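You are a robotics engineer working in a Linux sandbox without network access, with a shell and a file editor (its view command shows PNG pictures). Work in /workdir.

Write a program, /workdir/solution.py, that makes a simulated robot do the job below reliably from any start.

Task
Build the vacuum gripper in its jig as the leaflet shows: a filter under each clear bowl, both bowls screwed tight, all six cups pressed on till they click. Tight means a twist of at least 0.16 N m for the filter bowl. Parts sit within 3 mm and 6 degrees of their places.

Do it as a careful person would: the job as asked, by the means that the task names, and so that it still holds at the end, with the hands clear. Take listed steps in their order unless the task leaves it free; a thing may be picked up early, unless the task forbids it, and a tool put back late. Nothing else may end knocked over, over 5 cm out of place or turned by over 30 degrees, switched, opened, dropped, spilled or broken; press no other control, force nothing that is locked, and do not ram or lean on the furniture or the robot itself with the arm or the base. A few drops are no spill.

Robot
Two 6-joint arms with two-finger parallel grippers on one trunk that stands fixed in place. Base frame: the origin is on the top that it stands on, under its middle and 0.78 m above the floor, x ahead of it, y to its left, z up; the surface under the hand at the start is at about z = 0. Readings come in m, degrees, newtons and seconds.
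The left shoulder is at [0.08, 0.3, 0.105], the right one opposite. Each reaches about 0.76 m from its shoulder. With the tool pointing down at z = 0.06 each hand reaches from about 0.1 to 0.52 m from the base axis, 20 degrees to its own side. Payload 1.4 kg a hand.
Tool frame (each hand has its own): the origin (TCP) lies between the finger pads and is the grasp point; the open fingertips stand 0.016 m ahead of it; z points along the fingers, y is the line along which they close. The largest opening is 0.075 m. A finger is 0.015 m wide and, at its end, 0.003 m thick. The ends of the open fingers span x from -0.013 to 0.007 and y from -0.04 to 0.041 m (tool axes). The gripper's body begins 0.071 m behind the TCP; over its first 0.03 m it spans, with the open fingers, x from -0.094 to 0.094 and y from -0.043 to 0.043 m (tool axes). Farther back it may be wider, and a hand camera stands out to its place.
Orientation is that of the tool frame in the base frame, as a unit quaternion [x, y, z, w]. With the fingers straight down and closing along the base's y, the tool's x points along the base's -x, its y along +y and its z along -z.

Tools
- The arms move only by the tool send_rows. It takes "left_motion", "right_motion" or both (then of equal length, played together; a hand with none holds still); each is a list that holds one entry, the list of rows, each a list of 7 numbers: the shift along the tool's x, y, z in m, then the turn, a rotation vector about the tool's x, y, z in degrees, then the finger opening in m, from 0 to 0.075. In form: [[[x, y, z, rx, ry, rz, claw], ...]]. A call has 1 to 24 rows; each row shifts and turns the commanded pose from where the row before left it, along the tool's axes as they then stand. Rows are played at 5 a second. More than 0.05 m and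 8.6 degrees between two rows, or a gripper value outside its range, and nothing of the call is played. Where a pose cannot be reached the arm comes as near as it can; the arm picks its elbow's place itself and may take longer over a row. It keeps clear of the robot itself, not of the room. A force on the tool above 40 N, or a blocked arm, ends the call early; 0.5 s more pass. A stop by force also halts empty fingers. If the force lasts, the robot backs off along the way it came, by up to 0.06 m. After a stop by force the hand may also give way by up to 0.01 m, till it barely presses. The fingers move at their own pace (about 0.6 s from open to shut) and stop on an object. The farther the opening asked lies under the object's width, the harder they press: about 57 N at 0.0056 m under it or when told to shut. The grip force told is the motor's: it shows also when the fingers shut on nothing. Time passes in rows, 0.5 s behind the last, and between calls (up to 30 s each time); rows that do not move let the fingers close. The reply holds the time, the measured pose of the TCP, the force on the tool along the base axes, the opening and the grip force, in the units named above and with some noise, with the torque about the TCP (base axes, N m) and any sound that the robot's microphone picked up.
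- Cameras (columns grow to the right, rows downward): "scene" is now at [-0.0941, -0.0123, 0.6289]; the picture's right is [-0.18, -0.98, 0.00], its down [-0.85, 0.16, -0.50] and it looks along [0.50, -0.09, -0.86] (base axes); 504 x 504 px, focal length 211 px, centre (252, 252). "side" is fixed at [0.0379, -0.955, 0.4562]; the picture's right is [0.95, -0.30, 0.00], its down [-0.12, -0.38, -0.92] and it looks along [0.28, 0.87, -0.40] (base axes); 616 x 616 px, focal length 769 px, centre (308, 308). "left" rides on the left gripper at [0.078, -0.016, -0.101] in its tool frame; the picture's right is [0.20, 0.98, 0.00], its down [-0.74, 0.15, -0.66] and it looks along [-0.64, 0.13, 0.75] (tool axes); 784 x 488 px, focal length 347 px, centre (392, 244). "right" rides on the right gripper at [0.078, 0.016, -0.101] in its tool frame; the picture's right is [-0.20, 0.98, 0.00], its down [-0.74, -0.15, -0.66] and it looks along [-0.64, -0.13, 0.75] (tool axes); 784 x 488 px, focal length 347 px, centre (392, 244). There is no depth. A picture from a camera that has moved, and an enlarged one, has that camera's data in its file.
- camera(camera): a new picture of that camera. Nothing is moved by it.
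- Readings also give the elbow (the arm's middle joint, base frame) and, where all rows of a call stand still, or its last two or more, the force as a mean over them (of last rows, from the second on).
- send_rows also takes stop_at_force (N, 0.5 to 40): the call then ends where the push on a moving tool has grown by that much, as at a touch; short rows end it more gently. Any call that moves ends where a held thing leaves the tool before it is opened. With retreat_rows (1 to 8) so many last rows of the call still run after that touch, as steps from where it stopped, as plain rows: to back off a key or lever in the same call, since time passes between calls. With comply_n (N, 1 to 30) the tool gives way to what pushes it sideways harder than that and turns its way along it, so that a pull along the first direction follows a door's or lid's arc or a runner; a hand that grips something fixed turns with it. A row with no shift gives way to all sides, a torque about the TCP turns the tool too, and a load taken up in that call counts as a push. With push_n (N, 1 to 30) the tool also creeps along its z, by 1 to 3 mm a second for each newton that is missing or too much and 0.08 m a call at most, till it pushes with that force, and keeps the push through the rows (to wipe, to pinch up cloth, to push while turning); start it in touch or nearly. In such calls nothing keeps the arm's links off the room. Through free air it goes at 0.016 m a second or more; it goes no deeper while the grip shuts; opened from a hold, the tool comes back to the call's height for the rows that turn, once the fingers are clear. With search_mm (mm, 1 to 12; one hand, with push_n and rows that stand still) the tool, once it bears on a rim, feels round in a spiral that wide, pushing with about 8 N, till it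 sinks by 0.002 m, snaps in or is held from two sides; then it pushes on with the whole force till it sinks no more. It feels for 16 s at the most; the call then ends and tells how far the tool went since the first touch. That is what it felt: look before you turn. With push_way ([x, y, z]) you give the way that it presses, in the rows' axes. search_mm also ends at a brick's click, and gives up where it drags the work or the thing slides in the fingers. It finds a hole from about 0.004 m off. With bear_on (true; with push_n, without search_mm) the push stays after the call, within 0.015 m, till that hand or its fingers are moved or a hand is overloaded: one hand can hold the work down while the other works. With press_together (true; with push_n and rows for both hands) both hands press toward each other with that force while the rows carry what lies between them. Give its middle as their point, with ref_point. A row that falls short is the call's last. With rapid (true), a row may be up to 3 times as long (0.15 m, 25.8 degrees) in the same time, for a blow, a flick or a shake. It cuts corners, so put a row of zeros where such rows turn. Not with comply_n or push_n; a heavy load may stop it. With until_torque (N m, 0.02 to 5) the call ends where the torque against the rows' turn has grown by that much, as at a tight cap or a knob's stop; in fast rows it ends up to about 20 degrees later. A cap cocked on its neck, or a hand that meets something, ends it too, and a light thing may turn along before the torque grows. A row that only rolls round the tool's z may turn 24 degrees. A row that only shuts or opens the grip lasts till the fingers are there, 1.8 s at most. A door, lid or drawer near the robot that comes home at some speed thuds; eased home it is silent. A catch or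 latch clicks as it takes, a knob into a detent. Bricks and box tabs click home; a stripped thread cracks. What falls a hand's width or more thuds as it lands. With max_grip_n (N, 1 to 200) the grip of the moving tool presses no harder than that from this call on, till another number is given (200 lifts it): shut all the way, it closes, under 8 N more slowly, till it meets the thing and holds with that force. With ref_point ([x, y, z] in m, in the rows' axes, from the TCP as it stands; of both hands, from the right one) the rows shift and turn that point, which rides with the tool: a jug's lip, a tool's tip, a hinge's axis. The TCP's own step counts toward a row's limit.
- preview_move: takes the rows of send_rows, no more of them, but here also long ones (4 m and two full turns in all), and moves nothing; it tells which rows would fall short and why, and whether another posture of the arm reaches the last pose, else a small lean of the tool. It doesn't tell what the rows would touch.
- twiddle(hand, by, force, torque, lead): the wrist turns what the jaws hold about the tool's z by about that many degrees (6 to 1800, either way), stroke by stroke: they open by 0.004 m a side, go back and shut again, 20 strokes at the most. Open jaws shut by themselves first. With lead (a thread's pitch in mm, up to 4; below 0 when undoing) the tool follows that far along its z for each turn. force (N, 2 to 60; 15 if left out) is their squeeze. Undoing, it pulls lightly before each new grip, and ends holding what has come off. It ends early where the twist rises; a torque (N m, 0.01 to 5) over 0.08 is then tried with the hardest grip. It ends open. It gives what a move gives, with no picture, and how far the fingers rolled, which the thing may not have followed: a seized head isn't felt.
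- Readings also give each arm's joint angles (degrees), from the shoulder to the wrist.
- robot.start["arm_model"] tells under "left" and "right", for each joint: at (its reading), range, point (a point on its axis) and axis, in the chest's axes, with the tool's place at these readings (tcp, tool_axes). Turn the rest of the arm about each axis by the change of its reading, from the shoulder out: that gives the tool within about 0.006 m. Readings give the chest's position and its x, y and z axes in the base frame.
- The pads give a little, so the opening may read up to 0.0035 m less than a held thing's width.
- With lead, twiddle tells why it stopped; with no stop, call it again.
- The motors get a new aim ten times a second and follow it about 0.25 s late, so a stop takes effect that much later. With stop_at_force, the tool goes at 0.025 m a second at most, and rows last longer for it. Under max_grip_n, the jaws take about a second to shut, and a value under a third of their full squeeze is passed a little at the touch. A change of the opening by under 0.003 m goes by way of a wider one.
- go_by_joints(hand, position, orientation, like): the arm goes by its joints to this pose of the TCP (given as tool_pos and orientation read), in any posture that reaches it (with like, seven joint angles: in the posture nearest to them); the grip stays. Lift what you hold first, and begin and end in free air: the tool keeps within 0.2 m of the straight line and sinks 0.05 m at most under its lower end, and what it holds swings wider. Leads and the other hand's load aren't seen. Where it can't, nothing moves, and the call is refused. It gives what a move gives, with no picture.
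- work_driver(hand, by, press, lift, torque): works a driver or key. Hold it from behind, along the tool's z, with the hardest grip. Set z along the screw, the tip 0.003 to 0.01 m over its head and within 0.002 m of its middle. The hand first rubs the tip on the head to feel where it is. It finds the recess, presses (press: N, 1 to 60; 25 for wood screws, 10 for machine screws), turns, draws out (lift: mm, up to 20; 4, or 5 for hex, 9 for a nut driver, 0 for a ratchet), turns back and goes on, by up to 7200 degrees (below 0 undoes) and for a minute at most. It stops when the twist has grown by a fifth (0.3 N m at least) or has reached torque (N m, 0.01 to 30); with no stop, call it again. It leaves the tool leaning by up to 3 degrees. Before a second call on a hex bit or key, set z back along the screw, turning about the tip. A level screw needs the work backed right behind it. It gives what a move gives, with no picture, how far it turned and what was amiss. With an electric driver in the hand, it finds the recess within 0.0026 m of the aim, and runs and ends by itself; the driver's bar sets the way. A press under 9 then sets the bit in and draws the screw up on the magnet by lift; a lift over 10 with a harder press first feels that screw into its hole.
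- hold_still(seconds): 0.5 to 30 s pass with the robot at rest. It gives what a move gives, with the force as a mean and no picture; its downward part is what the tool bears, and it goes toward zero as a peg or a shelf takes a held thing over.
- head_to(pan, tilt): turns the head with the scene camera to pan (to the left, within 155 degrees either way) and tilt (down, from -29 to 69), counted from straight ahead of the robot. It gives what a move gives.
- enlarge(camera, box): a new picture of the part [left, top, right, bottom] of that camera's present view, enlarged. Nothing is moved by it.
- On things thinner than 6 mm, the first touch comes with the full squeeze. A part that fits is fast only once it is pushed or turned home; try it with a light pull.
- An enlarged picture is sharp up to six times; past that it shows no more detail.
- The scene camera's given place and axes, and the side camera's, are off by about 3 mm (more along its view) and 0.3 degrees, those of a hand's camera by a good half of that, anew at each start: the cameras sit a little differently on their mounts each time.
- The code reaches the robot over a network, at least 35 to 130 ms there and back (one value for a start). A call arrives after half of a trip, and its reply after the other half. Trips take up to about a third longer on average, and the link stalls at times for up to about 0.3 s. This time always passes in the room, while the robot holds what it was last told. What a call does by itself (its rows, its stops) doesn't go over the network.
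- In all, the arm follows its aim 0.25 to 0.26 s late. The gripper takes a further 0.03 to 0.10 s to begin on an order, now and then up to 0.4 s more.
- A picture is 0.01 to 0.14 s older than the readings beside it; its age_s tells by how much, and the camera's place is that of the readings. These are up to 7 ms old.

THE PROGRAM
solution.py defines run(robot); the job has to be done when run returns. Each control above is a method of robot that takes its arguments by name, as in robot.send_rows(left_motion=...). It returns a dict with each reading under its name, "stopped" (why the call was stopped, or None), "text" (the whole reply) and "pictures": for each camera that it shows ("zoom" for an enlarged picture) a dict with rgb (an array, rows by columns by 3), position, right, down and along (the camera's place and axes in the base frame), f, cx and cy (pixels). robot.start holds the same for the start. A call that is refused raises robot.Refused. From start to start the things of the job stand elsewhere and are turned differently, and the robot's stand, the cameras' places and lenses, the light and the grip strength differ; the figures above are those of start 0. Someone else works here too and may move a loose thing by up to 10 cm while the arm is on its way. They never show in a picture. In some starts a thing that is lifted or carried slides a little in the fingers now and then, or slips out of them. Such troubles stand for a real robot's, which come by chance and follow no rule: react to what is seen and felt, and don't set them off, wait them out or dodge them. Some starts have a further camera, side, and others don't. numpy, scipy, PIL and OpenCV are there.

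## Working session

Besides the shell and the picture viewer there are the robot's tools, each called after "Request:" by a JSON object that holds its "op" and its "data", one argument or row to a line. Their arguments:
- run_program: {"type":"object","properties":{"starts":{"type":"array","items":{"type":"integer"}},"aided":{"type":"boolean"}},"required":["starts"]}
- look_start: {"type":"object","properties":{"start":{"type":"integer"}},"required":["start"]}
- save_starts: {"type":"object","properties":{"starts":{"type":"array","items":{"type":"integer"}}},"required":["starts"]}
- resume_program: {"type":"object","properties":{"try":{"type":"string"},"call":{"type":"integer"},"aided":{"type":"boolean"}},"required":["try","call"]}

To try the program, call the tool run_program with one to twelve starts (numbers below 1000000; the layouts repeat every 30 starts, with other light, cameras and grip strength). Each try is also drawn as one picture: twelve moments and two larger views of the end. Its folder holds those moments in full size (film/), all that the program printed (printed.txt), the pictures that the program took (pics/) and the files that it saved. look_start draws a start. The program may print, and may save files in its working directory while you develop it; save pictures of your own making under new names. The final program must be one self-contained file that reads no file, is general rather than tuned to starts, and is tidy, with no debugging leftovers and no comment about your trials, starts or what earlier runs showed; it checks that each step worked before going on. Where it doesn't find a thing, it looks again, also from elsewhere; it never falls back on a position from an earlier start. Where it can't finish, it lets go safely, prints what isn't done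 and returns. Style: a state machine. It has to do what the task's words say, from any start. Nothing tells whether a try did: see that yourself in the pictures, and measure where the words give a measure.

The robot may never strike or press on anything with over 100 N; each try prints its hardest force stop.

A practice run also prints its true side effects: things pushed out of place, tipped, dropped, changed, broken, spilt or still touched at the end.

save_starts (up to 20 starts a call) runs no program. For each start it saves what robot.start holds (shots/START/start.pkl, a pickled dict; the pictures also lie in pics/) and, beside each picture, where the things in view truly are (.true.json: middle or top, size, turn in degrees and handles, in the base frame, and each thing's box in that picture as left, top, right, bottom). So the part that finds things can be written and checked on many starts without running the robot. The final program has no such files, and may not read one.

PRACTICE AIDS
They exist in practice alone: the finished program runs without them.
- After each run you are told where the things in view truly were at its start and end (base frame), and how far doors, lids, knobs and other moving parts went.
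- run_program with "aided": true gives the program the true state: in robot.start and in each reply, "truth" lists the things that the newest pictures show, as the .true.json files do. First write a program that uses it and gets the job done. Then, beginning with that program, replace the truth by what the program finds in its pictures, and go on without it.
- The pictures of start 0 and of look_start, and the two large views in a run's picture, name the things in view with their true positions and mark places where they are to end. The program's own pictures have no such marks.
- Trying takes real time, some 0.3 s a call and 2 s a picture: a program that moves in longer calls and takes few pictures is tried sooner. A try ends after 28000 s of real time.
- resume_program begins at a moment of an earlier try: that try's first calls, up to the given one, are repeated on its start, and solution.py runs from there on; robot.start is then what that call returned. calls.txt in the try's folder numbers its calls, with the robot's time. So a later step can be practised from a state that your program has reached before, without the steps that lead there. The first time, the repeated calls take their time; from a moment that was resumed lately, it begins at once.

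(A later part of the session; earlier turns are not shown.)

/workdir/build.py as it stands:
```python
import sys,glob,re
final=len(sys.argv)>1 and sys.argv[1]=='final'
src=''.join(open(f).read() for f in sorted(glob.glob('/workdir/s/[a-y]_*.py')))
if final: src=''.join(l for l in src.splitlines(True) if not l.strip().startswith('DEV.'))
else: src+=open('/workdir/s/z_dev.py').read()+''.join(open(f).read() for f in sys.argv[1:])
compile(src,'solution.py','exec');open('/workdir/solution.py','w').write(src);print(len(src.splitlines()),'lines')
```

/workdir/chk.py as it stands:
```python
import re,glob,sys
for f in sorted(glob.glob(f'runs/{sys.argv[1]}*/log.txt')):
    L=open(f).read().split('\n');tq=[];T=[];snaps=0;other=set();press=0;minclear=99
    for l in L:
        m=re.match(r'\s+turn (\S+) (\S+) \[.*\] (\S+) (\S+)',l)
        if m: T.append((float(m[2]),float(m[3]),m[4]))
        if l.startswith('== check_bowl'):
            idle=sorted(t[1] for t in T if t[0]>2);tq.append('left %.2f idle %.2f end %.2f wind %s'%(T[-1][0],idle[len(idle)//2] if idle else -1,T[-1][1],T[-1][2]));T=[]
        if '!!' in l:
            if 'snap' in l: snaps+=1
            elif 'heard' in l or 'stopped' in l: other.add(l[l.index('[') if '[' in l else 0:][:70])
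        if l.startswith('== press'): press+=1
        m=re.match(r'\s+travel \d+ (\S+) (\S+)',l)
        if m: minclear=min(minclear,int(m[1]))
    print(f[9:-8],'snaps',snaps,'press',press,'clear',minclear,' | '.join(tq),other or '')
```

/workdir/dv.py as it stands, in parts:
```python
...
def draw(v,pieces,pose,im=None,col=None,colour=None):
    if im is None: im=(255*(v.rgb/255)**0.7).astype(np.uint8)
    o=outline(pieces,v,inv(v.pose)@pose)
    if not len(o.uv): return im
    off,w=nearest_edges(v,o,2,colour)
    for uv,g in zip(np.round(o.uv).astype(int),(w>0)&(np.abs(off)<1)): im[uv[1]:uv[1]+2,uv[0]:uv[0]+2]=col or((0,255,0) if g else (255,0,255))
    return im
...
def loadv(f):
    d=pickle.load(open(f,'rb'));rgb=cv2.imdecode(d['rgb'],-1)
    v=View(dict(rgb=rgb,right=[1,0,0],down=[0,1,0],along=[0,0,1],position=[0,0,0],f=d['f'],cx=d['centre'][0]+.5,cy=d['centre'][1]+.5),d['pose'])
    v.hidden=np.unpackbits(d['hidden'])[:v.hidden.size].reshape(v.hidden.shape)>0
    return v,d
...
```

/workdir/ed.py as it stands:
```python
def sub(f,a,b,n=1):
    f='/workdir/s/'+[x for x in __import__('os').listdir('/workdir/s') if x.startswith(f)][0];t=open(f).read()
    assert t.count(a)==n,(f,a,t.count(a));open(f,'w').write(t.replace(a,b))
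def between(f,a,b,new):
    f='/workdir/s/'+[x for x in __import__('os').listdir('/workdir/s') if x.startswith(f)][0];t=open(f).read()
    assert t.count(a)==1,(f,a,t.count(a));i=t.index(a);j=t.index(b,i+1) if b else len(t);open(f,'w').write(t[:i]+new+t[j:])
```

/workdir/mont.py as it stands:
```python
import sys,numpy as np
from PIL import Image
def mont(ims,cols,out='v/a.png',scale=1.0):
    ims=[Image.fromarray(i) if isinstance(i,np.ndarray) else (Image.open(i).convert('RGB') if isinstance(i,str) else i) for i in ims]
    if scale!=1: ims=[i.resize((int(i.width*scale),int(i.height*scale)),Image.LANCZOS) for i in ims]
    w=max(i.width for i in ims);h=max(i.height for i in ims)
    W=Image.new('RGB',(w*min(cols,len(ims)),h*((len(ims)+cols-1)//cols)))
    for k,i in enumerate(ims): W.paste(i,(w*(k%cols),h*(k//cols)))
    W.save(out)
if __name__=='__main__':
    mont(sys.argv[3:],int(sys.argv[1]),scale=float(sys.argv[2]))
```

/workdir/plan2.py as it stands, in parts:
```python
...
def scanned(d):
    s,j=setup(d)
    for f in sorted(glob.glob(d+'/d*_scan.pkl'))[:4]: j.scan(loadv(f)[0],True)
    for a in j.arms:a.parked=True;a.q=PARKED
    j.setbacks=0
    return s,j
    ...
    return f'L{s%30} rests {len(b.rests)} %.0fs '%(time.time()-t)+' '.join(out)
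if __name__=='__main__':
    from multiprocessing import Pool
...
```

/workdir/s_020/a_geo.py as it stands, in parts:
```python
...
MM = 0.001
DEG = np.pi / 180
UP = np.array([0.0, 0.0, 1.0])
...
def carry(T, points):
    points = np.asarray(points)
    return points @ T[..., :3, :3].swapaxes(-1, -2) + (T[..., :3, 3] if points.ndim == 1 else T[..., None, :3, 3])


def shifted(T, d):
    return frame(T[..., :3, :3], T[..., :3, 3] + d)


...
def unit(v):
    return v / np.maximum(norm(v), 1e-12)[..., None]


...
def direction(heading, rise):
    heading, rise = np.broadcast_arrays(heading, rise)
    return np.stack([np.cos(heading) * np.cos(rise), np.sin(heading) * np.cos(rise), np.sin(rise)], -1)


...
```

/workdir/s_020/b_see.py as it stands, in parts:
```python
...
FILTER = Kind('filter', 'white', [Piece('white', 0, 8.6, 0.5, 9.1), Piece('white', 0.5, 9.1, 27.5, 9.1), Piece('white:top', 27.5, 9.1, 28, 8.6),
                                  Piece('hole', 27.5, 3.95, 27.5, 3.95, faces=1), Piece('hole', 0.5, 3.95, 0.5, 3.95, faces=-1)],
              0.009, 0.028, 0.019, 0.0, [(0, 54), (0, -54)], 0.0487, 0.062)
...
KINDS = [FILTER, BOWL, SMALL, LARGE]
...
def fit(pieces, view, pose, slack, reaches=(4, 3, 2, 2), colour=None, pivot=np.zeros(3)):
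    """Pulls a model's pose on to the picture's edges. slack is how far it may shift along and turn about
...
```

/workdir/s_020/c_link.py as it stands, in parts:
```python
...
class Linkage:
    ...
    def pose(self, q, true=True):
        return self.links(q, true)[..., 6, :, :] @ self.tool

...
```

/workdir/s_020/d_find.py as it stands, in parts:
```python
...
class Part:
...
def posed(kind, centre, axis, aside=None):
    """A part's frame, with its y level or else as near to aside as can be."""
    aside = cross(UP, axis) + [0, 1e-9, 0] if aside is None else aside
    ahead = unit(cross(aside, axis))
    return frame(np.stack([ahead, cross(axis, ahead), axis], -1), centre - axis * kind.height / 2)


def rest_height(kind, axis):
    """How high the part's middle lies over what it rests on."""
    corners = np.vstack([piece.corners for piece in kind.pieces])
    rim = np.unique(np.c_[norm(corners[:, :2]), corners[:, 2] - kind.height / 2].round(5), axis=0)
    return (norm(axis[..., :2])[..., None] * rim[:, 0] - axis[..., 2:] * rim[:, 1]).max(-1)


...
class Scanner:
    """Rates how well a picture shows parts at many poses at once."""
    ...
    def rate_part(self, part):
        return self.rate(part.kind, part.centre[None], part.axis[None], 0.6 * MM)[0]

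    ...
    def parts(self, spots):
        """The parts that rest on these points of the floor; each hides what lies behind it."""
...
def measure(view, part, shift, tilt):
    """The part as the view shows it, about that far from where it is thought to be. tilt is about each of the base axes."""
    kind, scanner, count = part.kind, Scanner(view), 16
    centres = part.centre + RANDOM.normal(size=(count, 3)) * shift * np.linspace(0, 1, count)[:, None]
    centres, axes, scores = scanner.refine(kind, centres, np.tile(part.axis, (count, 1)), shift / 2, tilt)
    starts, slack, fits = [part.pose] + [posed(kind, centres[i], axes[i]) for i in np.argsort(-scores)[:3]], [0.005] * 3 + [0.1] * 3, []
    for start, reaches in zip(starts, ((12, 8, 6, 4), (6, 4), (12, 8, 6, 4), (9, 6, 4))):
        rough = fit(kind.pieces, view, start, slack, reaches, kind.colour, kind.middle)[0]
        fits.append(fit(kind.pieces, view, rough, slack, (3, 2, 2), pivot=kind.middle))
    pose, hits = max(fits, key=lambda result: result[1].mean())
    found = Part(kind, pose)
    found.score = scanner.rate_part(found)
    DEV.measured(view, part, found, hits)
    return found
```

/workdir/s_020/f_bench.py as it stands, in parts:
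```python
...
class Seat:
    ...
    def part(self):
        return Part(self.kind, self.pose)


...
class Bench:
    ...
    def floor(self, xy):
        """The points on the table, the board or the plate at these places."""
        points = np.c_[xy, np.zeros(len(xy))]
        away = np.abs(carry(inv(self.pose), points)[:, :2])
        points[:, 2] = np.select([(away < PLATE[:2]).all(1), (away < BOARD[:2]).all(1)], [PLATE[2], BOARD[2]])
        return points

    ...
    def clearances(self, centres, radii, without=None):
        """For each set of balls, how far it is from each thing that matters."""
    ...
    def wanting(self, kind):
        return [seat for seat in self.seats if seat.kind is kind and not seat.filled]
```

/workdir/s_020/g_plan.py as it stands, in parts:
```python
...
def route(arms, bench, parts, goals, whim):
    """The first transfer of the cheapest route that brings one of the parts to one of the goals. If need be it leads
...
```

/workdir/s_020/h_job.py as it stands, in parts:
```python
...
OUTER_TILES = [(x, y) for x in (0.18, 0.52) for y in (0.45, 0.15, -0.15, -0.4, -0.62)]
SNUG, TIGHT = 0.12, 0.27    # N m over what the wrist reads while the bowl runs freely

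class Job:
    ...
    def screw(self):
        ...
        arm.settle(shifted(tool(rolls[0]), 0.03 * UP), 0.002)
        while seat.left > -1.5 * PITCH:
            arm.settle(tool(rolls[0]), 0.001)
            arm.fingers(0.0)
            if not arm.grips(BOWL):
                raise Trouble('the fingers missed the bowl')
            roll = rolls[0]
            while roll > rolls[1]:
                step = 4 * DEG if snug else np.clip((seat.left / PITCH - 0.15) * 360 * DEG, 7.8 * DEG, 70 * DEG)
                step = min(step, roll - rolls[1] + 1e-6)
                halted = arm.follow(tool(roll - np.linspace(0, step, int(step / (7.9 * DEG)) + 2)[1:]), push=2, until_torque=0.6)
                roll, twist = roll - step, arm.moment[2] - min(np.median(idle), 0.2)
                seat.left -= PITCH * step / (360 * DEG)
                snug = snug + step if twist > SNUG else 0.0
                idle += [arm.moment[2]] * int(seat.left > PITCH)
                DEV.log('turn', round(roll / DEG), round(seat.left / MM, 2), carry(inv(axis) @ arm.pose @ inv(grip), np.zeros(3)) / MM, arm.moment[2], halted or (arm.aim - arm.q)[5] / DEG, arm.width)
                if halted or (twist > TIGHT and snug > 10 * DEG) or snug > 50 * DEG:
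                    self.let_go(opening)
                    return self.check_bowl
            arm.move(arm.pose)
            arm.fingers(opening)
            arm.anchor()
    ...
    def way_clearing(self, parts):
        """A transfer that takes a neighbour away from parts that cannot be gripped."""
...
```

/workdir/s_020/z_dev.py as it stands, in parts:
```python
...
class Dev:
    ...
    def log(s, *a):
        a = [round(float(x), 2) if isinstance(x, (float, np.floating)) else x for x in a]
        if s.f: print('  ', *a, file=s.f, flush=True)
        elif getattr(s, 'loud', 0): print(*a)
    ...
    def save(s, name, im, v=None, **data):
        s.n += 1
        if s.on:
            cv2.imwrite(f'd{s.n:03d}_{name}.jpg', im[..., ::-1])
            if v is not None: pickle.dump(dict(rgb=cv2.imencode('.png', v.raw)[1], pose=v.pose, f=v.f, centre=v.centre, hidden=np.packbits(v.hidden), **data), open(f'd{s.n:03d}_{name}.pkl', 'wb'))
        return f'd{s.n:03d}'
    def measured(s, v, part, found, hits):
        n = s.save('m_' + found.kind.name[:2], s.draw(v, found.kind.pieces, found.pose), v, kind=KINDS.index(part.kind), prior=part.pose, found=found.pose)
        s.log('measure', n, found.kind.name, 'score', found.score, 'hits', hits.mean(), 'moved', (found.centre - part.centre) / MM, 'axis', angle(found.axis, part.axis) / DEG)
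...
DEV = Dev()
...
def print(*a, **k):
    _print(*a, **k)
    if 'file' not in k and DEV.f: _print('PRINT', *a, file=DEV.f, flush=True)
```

```bash
cd /workdir && awk '/== fetch/{c++} c==3' runs/020_start81/log.txt | grep -v "lag\|sight d" | cut -c1-70 | tail -n +13 | head -16; cat > mj.py <<'EOF'
import sys,glob
from PIL import Image
d=glob.glob(f'/workdir/runs/*{sys.argv[1]}')[-1];fs=[glob.glob(f'{d}/d{int(n):03d}_*.jpg')[0] for n in sys.argv[2:]]
W=Image.new('RGB',(1100,343*((len(fs)+1)//2)))
for i,f in enumerate(fs): m=Image.open(f);m.thumbnail((550,343));W.paste(m,(i%2*550,i//2*343))
W.save('/workdir/v/a.png')
EOF
python mj.py 020_start81 21 22
```

```text
   lower [ 1.04 -0.71 12.56] [-0.3  -0.08] [ 0.09  1.4  -0.47  1.06 -3
   lower [-0.46 -0.27  8.56] [0.38 0.28] [ 0.99  1.09  0.33  1.12 -3.8
   lower [-0.8  -0.62  6.06] [0.34 0.48] [ 0.19  0.13  1.72 -4.46  0.4
   lower [-0.69 -0.39  3.14] [0.1  0.12] [-0.88  0.36  0.93 -2.92 -0.0
   lower [-0.04 -0.35  0.72] [0.18 0.26] [-0.61  0.38  1.36 -3.93 -0.5
   lower [-0.28  0.05  0.53] [0.09 0.22] [-0.29  0.74  1.97 -5.9  -0.1
   lower [ 0.22 -0.74  0.3 ] [-0.    0.29] [-0.25  1.16  2.71 -4.19 -3
   lower [ 0.08 -0.58  0.12] [-0.47  0.06] [-1.29  1.76  2.53 -0.63 -7
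== release right t=196.8 real=297 cpu=18
   measure d024 filter score 0.89 hits 0.94 moved [ 2.66 -0.47  0.27] 
   sits [ 2.79 -0.51  0.27] 0.51
== choose right t=201.3 real=305 cpu=19
   chosen bowl right cost 5.93 grip 10 7.0 [ 387.55 -392.9    31.  ] -
```

View /workdir/v/a.png

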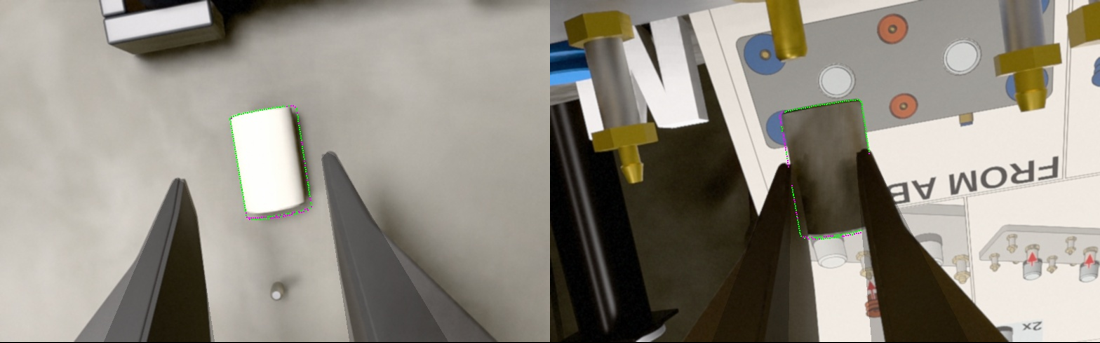

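```bash
cd /workdir && python - <<'EOF'
import re,glob,numpy as np
np.set_printoptions(precision=1,suppress=True,linewidth=200)
R={}
for f in sorted(glob.glob('runs/020_*/log.txt')):
    last=None
    for l in open(f):
        if l.startswith('=='): st=l.split()[1]
        m=re.match(r'\s+measure (d\d+) (.*) score (\S+) hits (\S+) moved \[(.*)\] axis (\S+)',l)
        if m:
            v=np.array(m[5].split(),float)
            if st=='fetch' and float(m[3])>.45: last=(v,float(m[4]),f[14:16]+m[1])
            elif st in('mount','set_down') and last: R.setdefault(m[2],[]).append((last[0][2],v[2],last[1],np.hypot(*v[:2]),last[2]));last=None
for k,v in R.items():
    a=np.array([x[:4] for x in v]);print(k,'fetch dz',np.percentile(a[:,0],[0,10,50,90,100]),'held dz',np.percentile(a[:,1],[0,10,50,90,100]),'corr %.2f'%np.corrcoef(a[:,0],a[:,1])[0,1],'held xy',np.percentile(a[:,3],[50,90,100]))
    print('   ',[(x[4],round(x[0],1).item(),round(x[1],1).item(),x[2]) for x in v if abs(x[0])>4])
EOF
```

```text
filter fetch dz [-1.6 -0.4  1.6  4.  12.7] held dz [-1.8 -1.6 -0.   1.2  1.8] corr -0.12 held xy [1.4 2.3 9.2]
    [('76d015', 4.2, -1.8, 0.94), ('76d019', 12.7, -1.1, 0.97), ('81d021', 10.6, -0.0, 0.73)]
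bowl fetch dz [-2.3 -0.3  1.   4.5 10.2] held dz [-2.4 -1.4  0.1  1.9  2.5] corr 0.08 held xy [1.1 2.  2.1]
    [('71d031', 10.2, 0.8, 0.85), ('75d031', 9.4, -0.4, 0.87), ('76d031', 4.7, 2.5, 0.8)]
small cup fetch dz [-0.1  1.1  2.1  3.7  7.3] held dz [-3.3 -1.5 -0.8  0.5  1.2] corr 0.01 held xy [0.9 1.8 2.1]
    [('76d039', 7.3, -1.2, 0.85), ('79d044', 4.1, -1.4, 0.87)]
large cup fetch dz [-1.2 -0.   1.7  3.  11.4] held dz [-2.1 -1.5  0.1  1.2  2.3] corr -0.01 held xy [0.8 1.6 3.1]
    [('76d051', 4.4, -0.3, 0.87), ('76d061', 4.0, -1.5, 0.9), ('76d065', 11.4, -0.3, 0.8)]
```

```bash
cd /workdir && cat > t.py <<'EOF'
exec(open('/workdir/dv.py').read())
v,d=loadv(glob.glob('runs/020_start81/d021_m*.pkl')[0]);k=FILTER;sc=Scanner(v)
ray=unit(carry(d['found'],k.middle)-v.pose[:3,3]);ims=[]
for dd in (0,.004,.008,.012,.016):
    for lat in (-.0007,0,.0007):
        p,h=fit(k.pieces,v,shifted(d['found'],dd*ray+lat*v.pose[:3,0]),[.005]*3+[.1]*3,(4,3,2,2),pivot=k.middle)
        print(dd,lat,(Part(k,p).centre-Part(k,d['prior']).centre)/MM,'%.2f %.2f'%(h.mean(),sc.rate_part(Part(k,p))))
        if lat==0 and dd in(0,.012): ims.append(cv2.resize(draw(v,k.pieces,p)[120:340,290:490],None,fx=2.2,fy=2.2))
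Image.fromarray(np.hstack(ims)).save('v/a.png')
EOF
python t.py
```

```text
0 -0.0007 [-0.09  3.44 10.44] 0.73 0.73
0 0 [-0.08  3.44 10.52] 0.75 0.73
0 0.0007 [-0.04  3.47 10.79] 0.73 0.72
0.004 -0.0007 [-1.    3.73  4.15] 0.64 0.91
0.004 0 [-0.09  3.43 10.42] 0.71 0.73
0.004 0.0007 [-0.1   3.42 10.35] 0.74 0.73
0.008 -0.0007 [-1.92  3.53 -2.84] 0.71 0.86
0.008 0 [-0.96  3.79  4.03] 0.67 0.80
0.008 0.0007 [-0.35  3.15  0.21] 0.53 0.53
0.012 -0.0007 [-2.14  3.36 -4.37] 0.67 0.75
0.012 0 [-2.04  3.45 -3.64] 0.75 0.80
0.012 0.0007 [-0.38  3.14  0.04] 0.49 0.53
0.016 -0.0007 [-2.15  3.31 -4.47] 0.70 0.75
0.016 0 [-2.14  3.41 -4.3 ] 0.77 0.82
0.016 0.0007 [-0.49  2.62 -3.81] 0.37 0.48
```

View /workdir/v/a.png

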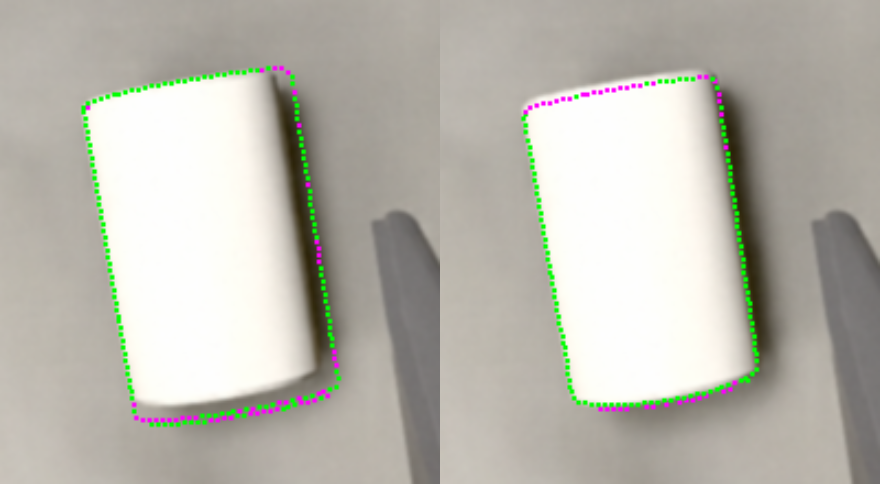

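```bash
cd /workdir && cat > e1.py <<'EOF'
from ed import *
between('d',"    starts, slack, fits =",None,"""    starts, slack, fits = [part.pose] + [posed(kind, centres[i], axes[i]) for i in np.argsort(-scores)[:3]], [0.005] * 3 + [0.1] * 3, []
    for start, reaches in zip(starts, ((12, 8, 6, 4), (4,), (12, 8, 6, 4), (8, 6, 4))):
        rough = fit(kind.pieces, view, start, slack, reaches, kind.colour, kind.middle)[0]
        pose, hits = fit(kind.pieces, view, rough, slack, (3, 2, 2), pivot=kind.middle)
        fits.append((Part(kind, pose, scanner.rate_part(Part(kind, pose))), hits))
    found, hits = max(fits, key=lambda result: 0.7 * result[0].score + result[1].mean())
    DEV.measured(view, part, found, hits)
    return found
""")
sub('h',"step = 4 * DEG if snug else","step = 2 * DEG if snug else")
sub('h',"snug = snug + step if twist > SNUG else 0.0","snug = snug + step if twist > SNUG else max(snug - step, 0.0)")
sub('h',"SNUG, TIGHT = 0.12, 0.27","SNUG, TIGHT = 0.11, 0.31")
EOF
python e1.py; export OMP_NUM_THREADS=1 OPENBLAS_NUM_THREADS=1; python meas_test.py 020 | cut -c1-110
cat > plan3.py <<'EOF'
exec(open('/workdir/plan2.py').read().split('def sim')[0])
def sim(a):
    d,seed=a;s,j=scanned(d);b=j.bench;arms=j.arms;rng=np.random.default_rng(seed+s);res=[];base=list(b.parts)
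    for n in range(int(sys.argv[1])):
        order=sorted(base,key=lambda p:(KINDS.index(p.kind),rng.random()));i=rng.integers(10);p=order[i];k=p.kind
        for x in b.seats:x.filled=False
        for kk in KINDS:
            ss=[x for x in b.seats if x.kind is kk];rng.shuffle(ss)
            for x in ss[:sum(o.kind is kk for o in order[:i])]:x.filled=True
        b.parts=[o for o in order[i+1:]]
        mode=rng.choice(['up','lie','lie','head'] if k is not FILTER else ['up','lie'])
        for _ in range(300):
            t=rng.random();c0=p.centre if mode=='up' else p.centre*t+(1-t)*b.pose[:3,3]
            spot=b.floor((c0[:2]+direction(rng.random()*7,0.)[:2]*rng.random()*.1)[None])[0]
            ax={'up':UP,'head':-UP,'lie':direction(rng.random()*7,k.lean)}[mode];q=Part(k,posed(k,spot+UP*rest_height(k,ax),ax))
            c=carry(q.pose,np.linspace(.1,.9,4)[:,None]*UP*k.height);c[:,2]=np.maximum(c[:,2],spot[2]+k.radius+.003)
            if b.clearances(c[None],np.full(4,k.radius)).min()>.002 and spot[2]<.02:break
        b.parts.append(q);start=q.centre-b.pose[:3,3];t0=time.time();steps=0;ok=False;mine=q
        for steps in range(6):
            tr=route(arms,b,[mine],b.wanting(k),0) or j.way_clearing([mine])
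            if not tr:break
            if isinstance(tr.place,Seat):ok=True;break
            b.parts.remove(tr.part);b.parts.append(tr.place)
            if tr.part is mine:mine=tr.place
        res.append((k.name,str(mode),ok,steps+1,start,ax,time.time()-t0,s%30))
    return res
if __name__=='__main__':
    from multiprocessing import Pool
    cv2.setNumThreads(1)
    with Pool(2) as P: R=sum(P.map(sim,[(d,0) for d in sorted(glob.glob('runs/019*'))]),[])
    for k in KINDS:
        for m in('up','lie','head'):
            S=[r for r in R if r[:2]==(k.name,m)]
            if S:print(k.name,m,sum(r[2] for r in S),'/',len(S),'steps %.1f'%np.mean([r[3] for r in S if r[2]] or [0]),'t %.1f'%max(r[6] for r in S),[(np.round(r[4][:2]*100).astype(int).tolist(),int(np.arctan2(r[5][1],r[5][0])/DEG)) for r in S if not r[2]][:7])
EOF
timeout 500 python plan3.py 14
```

```text
421 time 0.3413555401238013
filter fetch 26 hits 0.93 -> 0.93 min 0.55 -> 0.60 moved>1mm 2
filter mount 24 hits 0.90 -> 0.90 min 0.71 -> 0.70 moved>1mm 0
filter release 24 hits 0.96 -> 0.96 min 0.92 -> 0.92 moved>1mm 0
bowl fetch 26 hits 0.87 -> 0.87 min 0.62 -> 0.61 moved>1mm 1
bowl mount 24 hits 0.82 -> 0.82 min 0.76 -> 0.76 moved>1mm 1
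bowl release 24 hits 0.78 -> 0.78 min 0.68 -> 0.67 moved>1mm 4
bowl screw 24 hits 0.86 -> 0.86 min 0.82 -> 0.81 moved>1mm 0
small cup fetch 26 hits 0.86 -> 0.86 min 0.72 -> 0.73 moved>1mm 1
small cup mount 24 hits 0.79 -> 0.80 min 0.64 -> 0.64 moved>1mm 0
small cup release 24 hits 0.81 -> 0.81 min 0.74 -> 0.75 moved>1mm 0
large cup fetch 49 hits 0.82 -> 0.82 min 0.54 -> 0.66 moved>1mm 1
large cup mount 51 hits 0.80 -> 0.81 min 0.67 -> 0.67 moved>1mm 1
large cup release 48 hits 0.87 -> 0.87 min 0.74 -> 0.74 moved>1mm 0
71/d047 fetch large cup hits 0.54 0.66 score 0.00 0.07 [17.97 18.34 29.04]
72/d034 release bowl hits 0.79 0.67 score 0.80 0.83 [-1.48 -0.79  0.19]
73/d031 fetch bowl hits 0.62 0.61 score 0.15 0.33 [-0.8   9.41  6.29]
73/d073 mount large cup hits 0.70 0.82 score 0.79 0.80 [-0.95  0.72  1.24]
75/d034 release bowl hits 0.78 0.75 score 0.77 0.78 [-1.64 -0.75  0.26]
79/d019 fetch filter hits 0.55 0.60 score 0.21 0.21 [-0.85 -1.64 -0.29]
81/d021 fetch filter hits 0.73 0.72 score 0.73 0.87 [-1.36  0.4  -9.37]
81/d028 release bowl hits 0.85 0.71 score 0.87 0.87 [-1.92 -1.21  0.24]
filter up 10 / 10 steps 1.0 t 0.3 []
filter lie 16 / 18 steps 1.8 t 5.6 [([8, 12], -77), ([8, 8], -125)]
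bowl up 19 / 19 steps 1.0 t 0.4 []
bowl lie 20 / 20 steps 1.6 t 5.2 []
bowl head 5 / 5 steps 2.0 t 5.7 []
small cup up 8 / 8 steps 1.0 t 0.4 []
small cup lie 17 / 19 steps 1.2 t 5.5 [([-10, -14], -152), ([17, -3], -167)]
small cup head 3 / 9 steps 2.0 t 12.7 [([9, -22], -180), ([18, -17], -180), ([5, 16], -180), ([9, -22], -180), ([8, -21], -180), ([2, -25], -180)]
large cup up 20 / 20 steps 1.0 t 0.6 []
large cup lie 21 / 21 steps 1.3 t 7.8 []
large cup head 10 / 19 steps 2.0 t 11.1 [([15, -4], -180), ([6, 16], -180), ([6, 23], -180), ([5, 22], -180), ([4, 20], -180), ([5, 21], -180), ([13, 0], -180)]
```

```bash
cd /workdir && cat > e1.py <<'EOF'
from ed import *
between('d',"    starts, slack, fits =","    found, hits = max(","""    slack, fits = [0.005] * 3 + [0.1] * 3, []
    for start in [part.pose] + [posed(kind, centres[i], axes[i]) for i in np.argsort(-scores)[:3]]:
        for reaches in ((12, 8, 6, 4), (5, 4)):
            rough = fit(kind.pieces, view, start, slack, reaches, kind.colour, kind.middle)[0]
            pose, hits = fit(kind.pieces, view, rough, slack, (3, 2, 2), pivot=kind.middle)
            fits.append((Part(kind, pose, scanner.rate_part(Part(kind, pose))), hits))
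""")
EOF
python e1.py; export OMP_NUM_THREADS=1 OPENBLAS_NUM_THREADS=1; python meas_test.py 020 | cut -c1-110 | sed -n '1p;15,$p'; python build.py
```

```text
421 time 0.4594179185156018
71/d047 fetch large cup hits 0.54 0.66 score 0.00 0.07 [17.97 18.34 29.04]
73/d031 fetch bowl hits 0.62 0.60 score 0.15 0.41 [-1.11  9.04  6.64]
73/d073 mount large cup hits 0.70 0.81 score 0.79 0.80 [-0.94  0.68  1.21]
75/d034 release bowl hits 0.78 0.74 score 0.77 0.79 [-1.64 -0.78  0.23]
79/d019 fetch filter hits 0.55 0.59 score 0.21 0.26 [-2.64 -8.3   6.75]
81/d021 fetch filter hits 0.73 0.70 score 0.73 0.87 [-1.37  0.42 -9.5 ]
81/d028 release bowl hits 0.85 0.72 score 0.87 0.87 [-1.96 -1.17  0.24]
1588 lines
```

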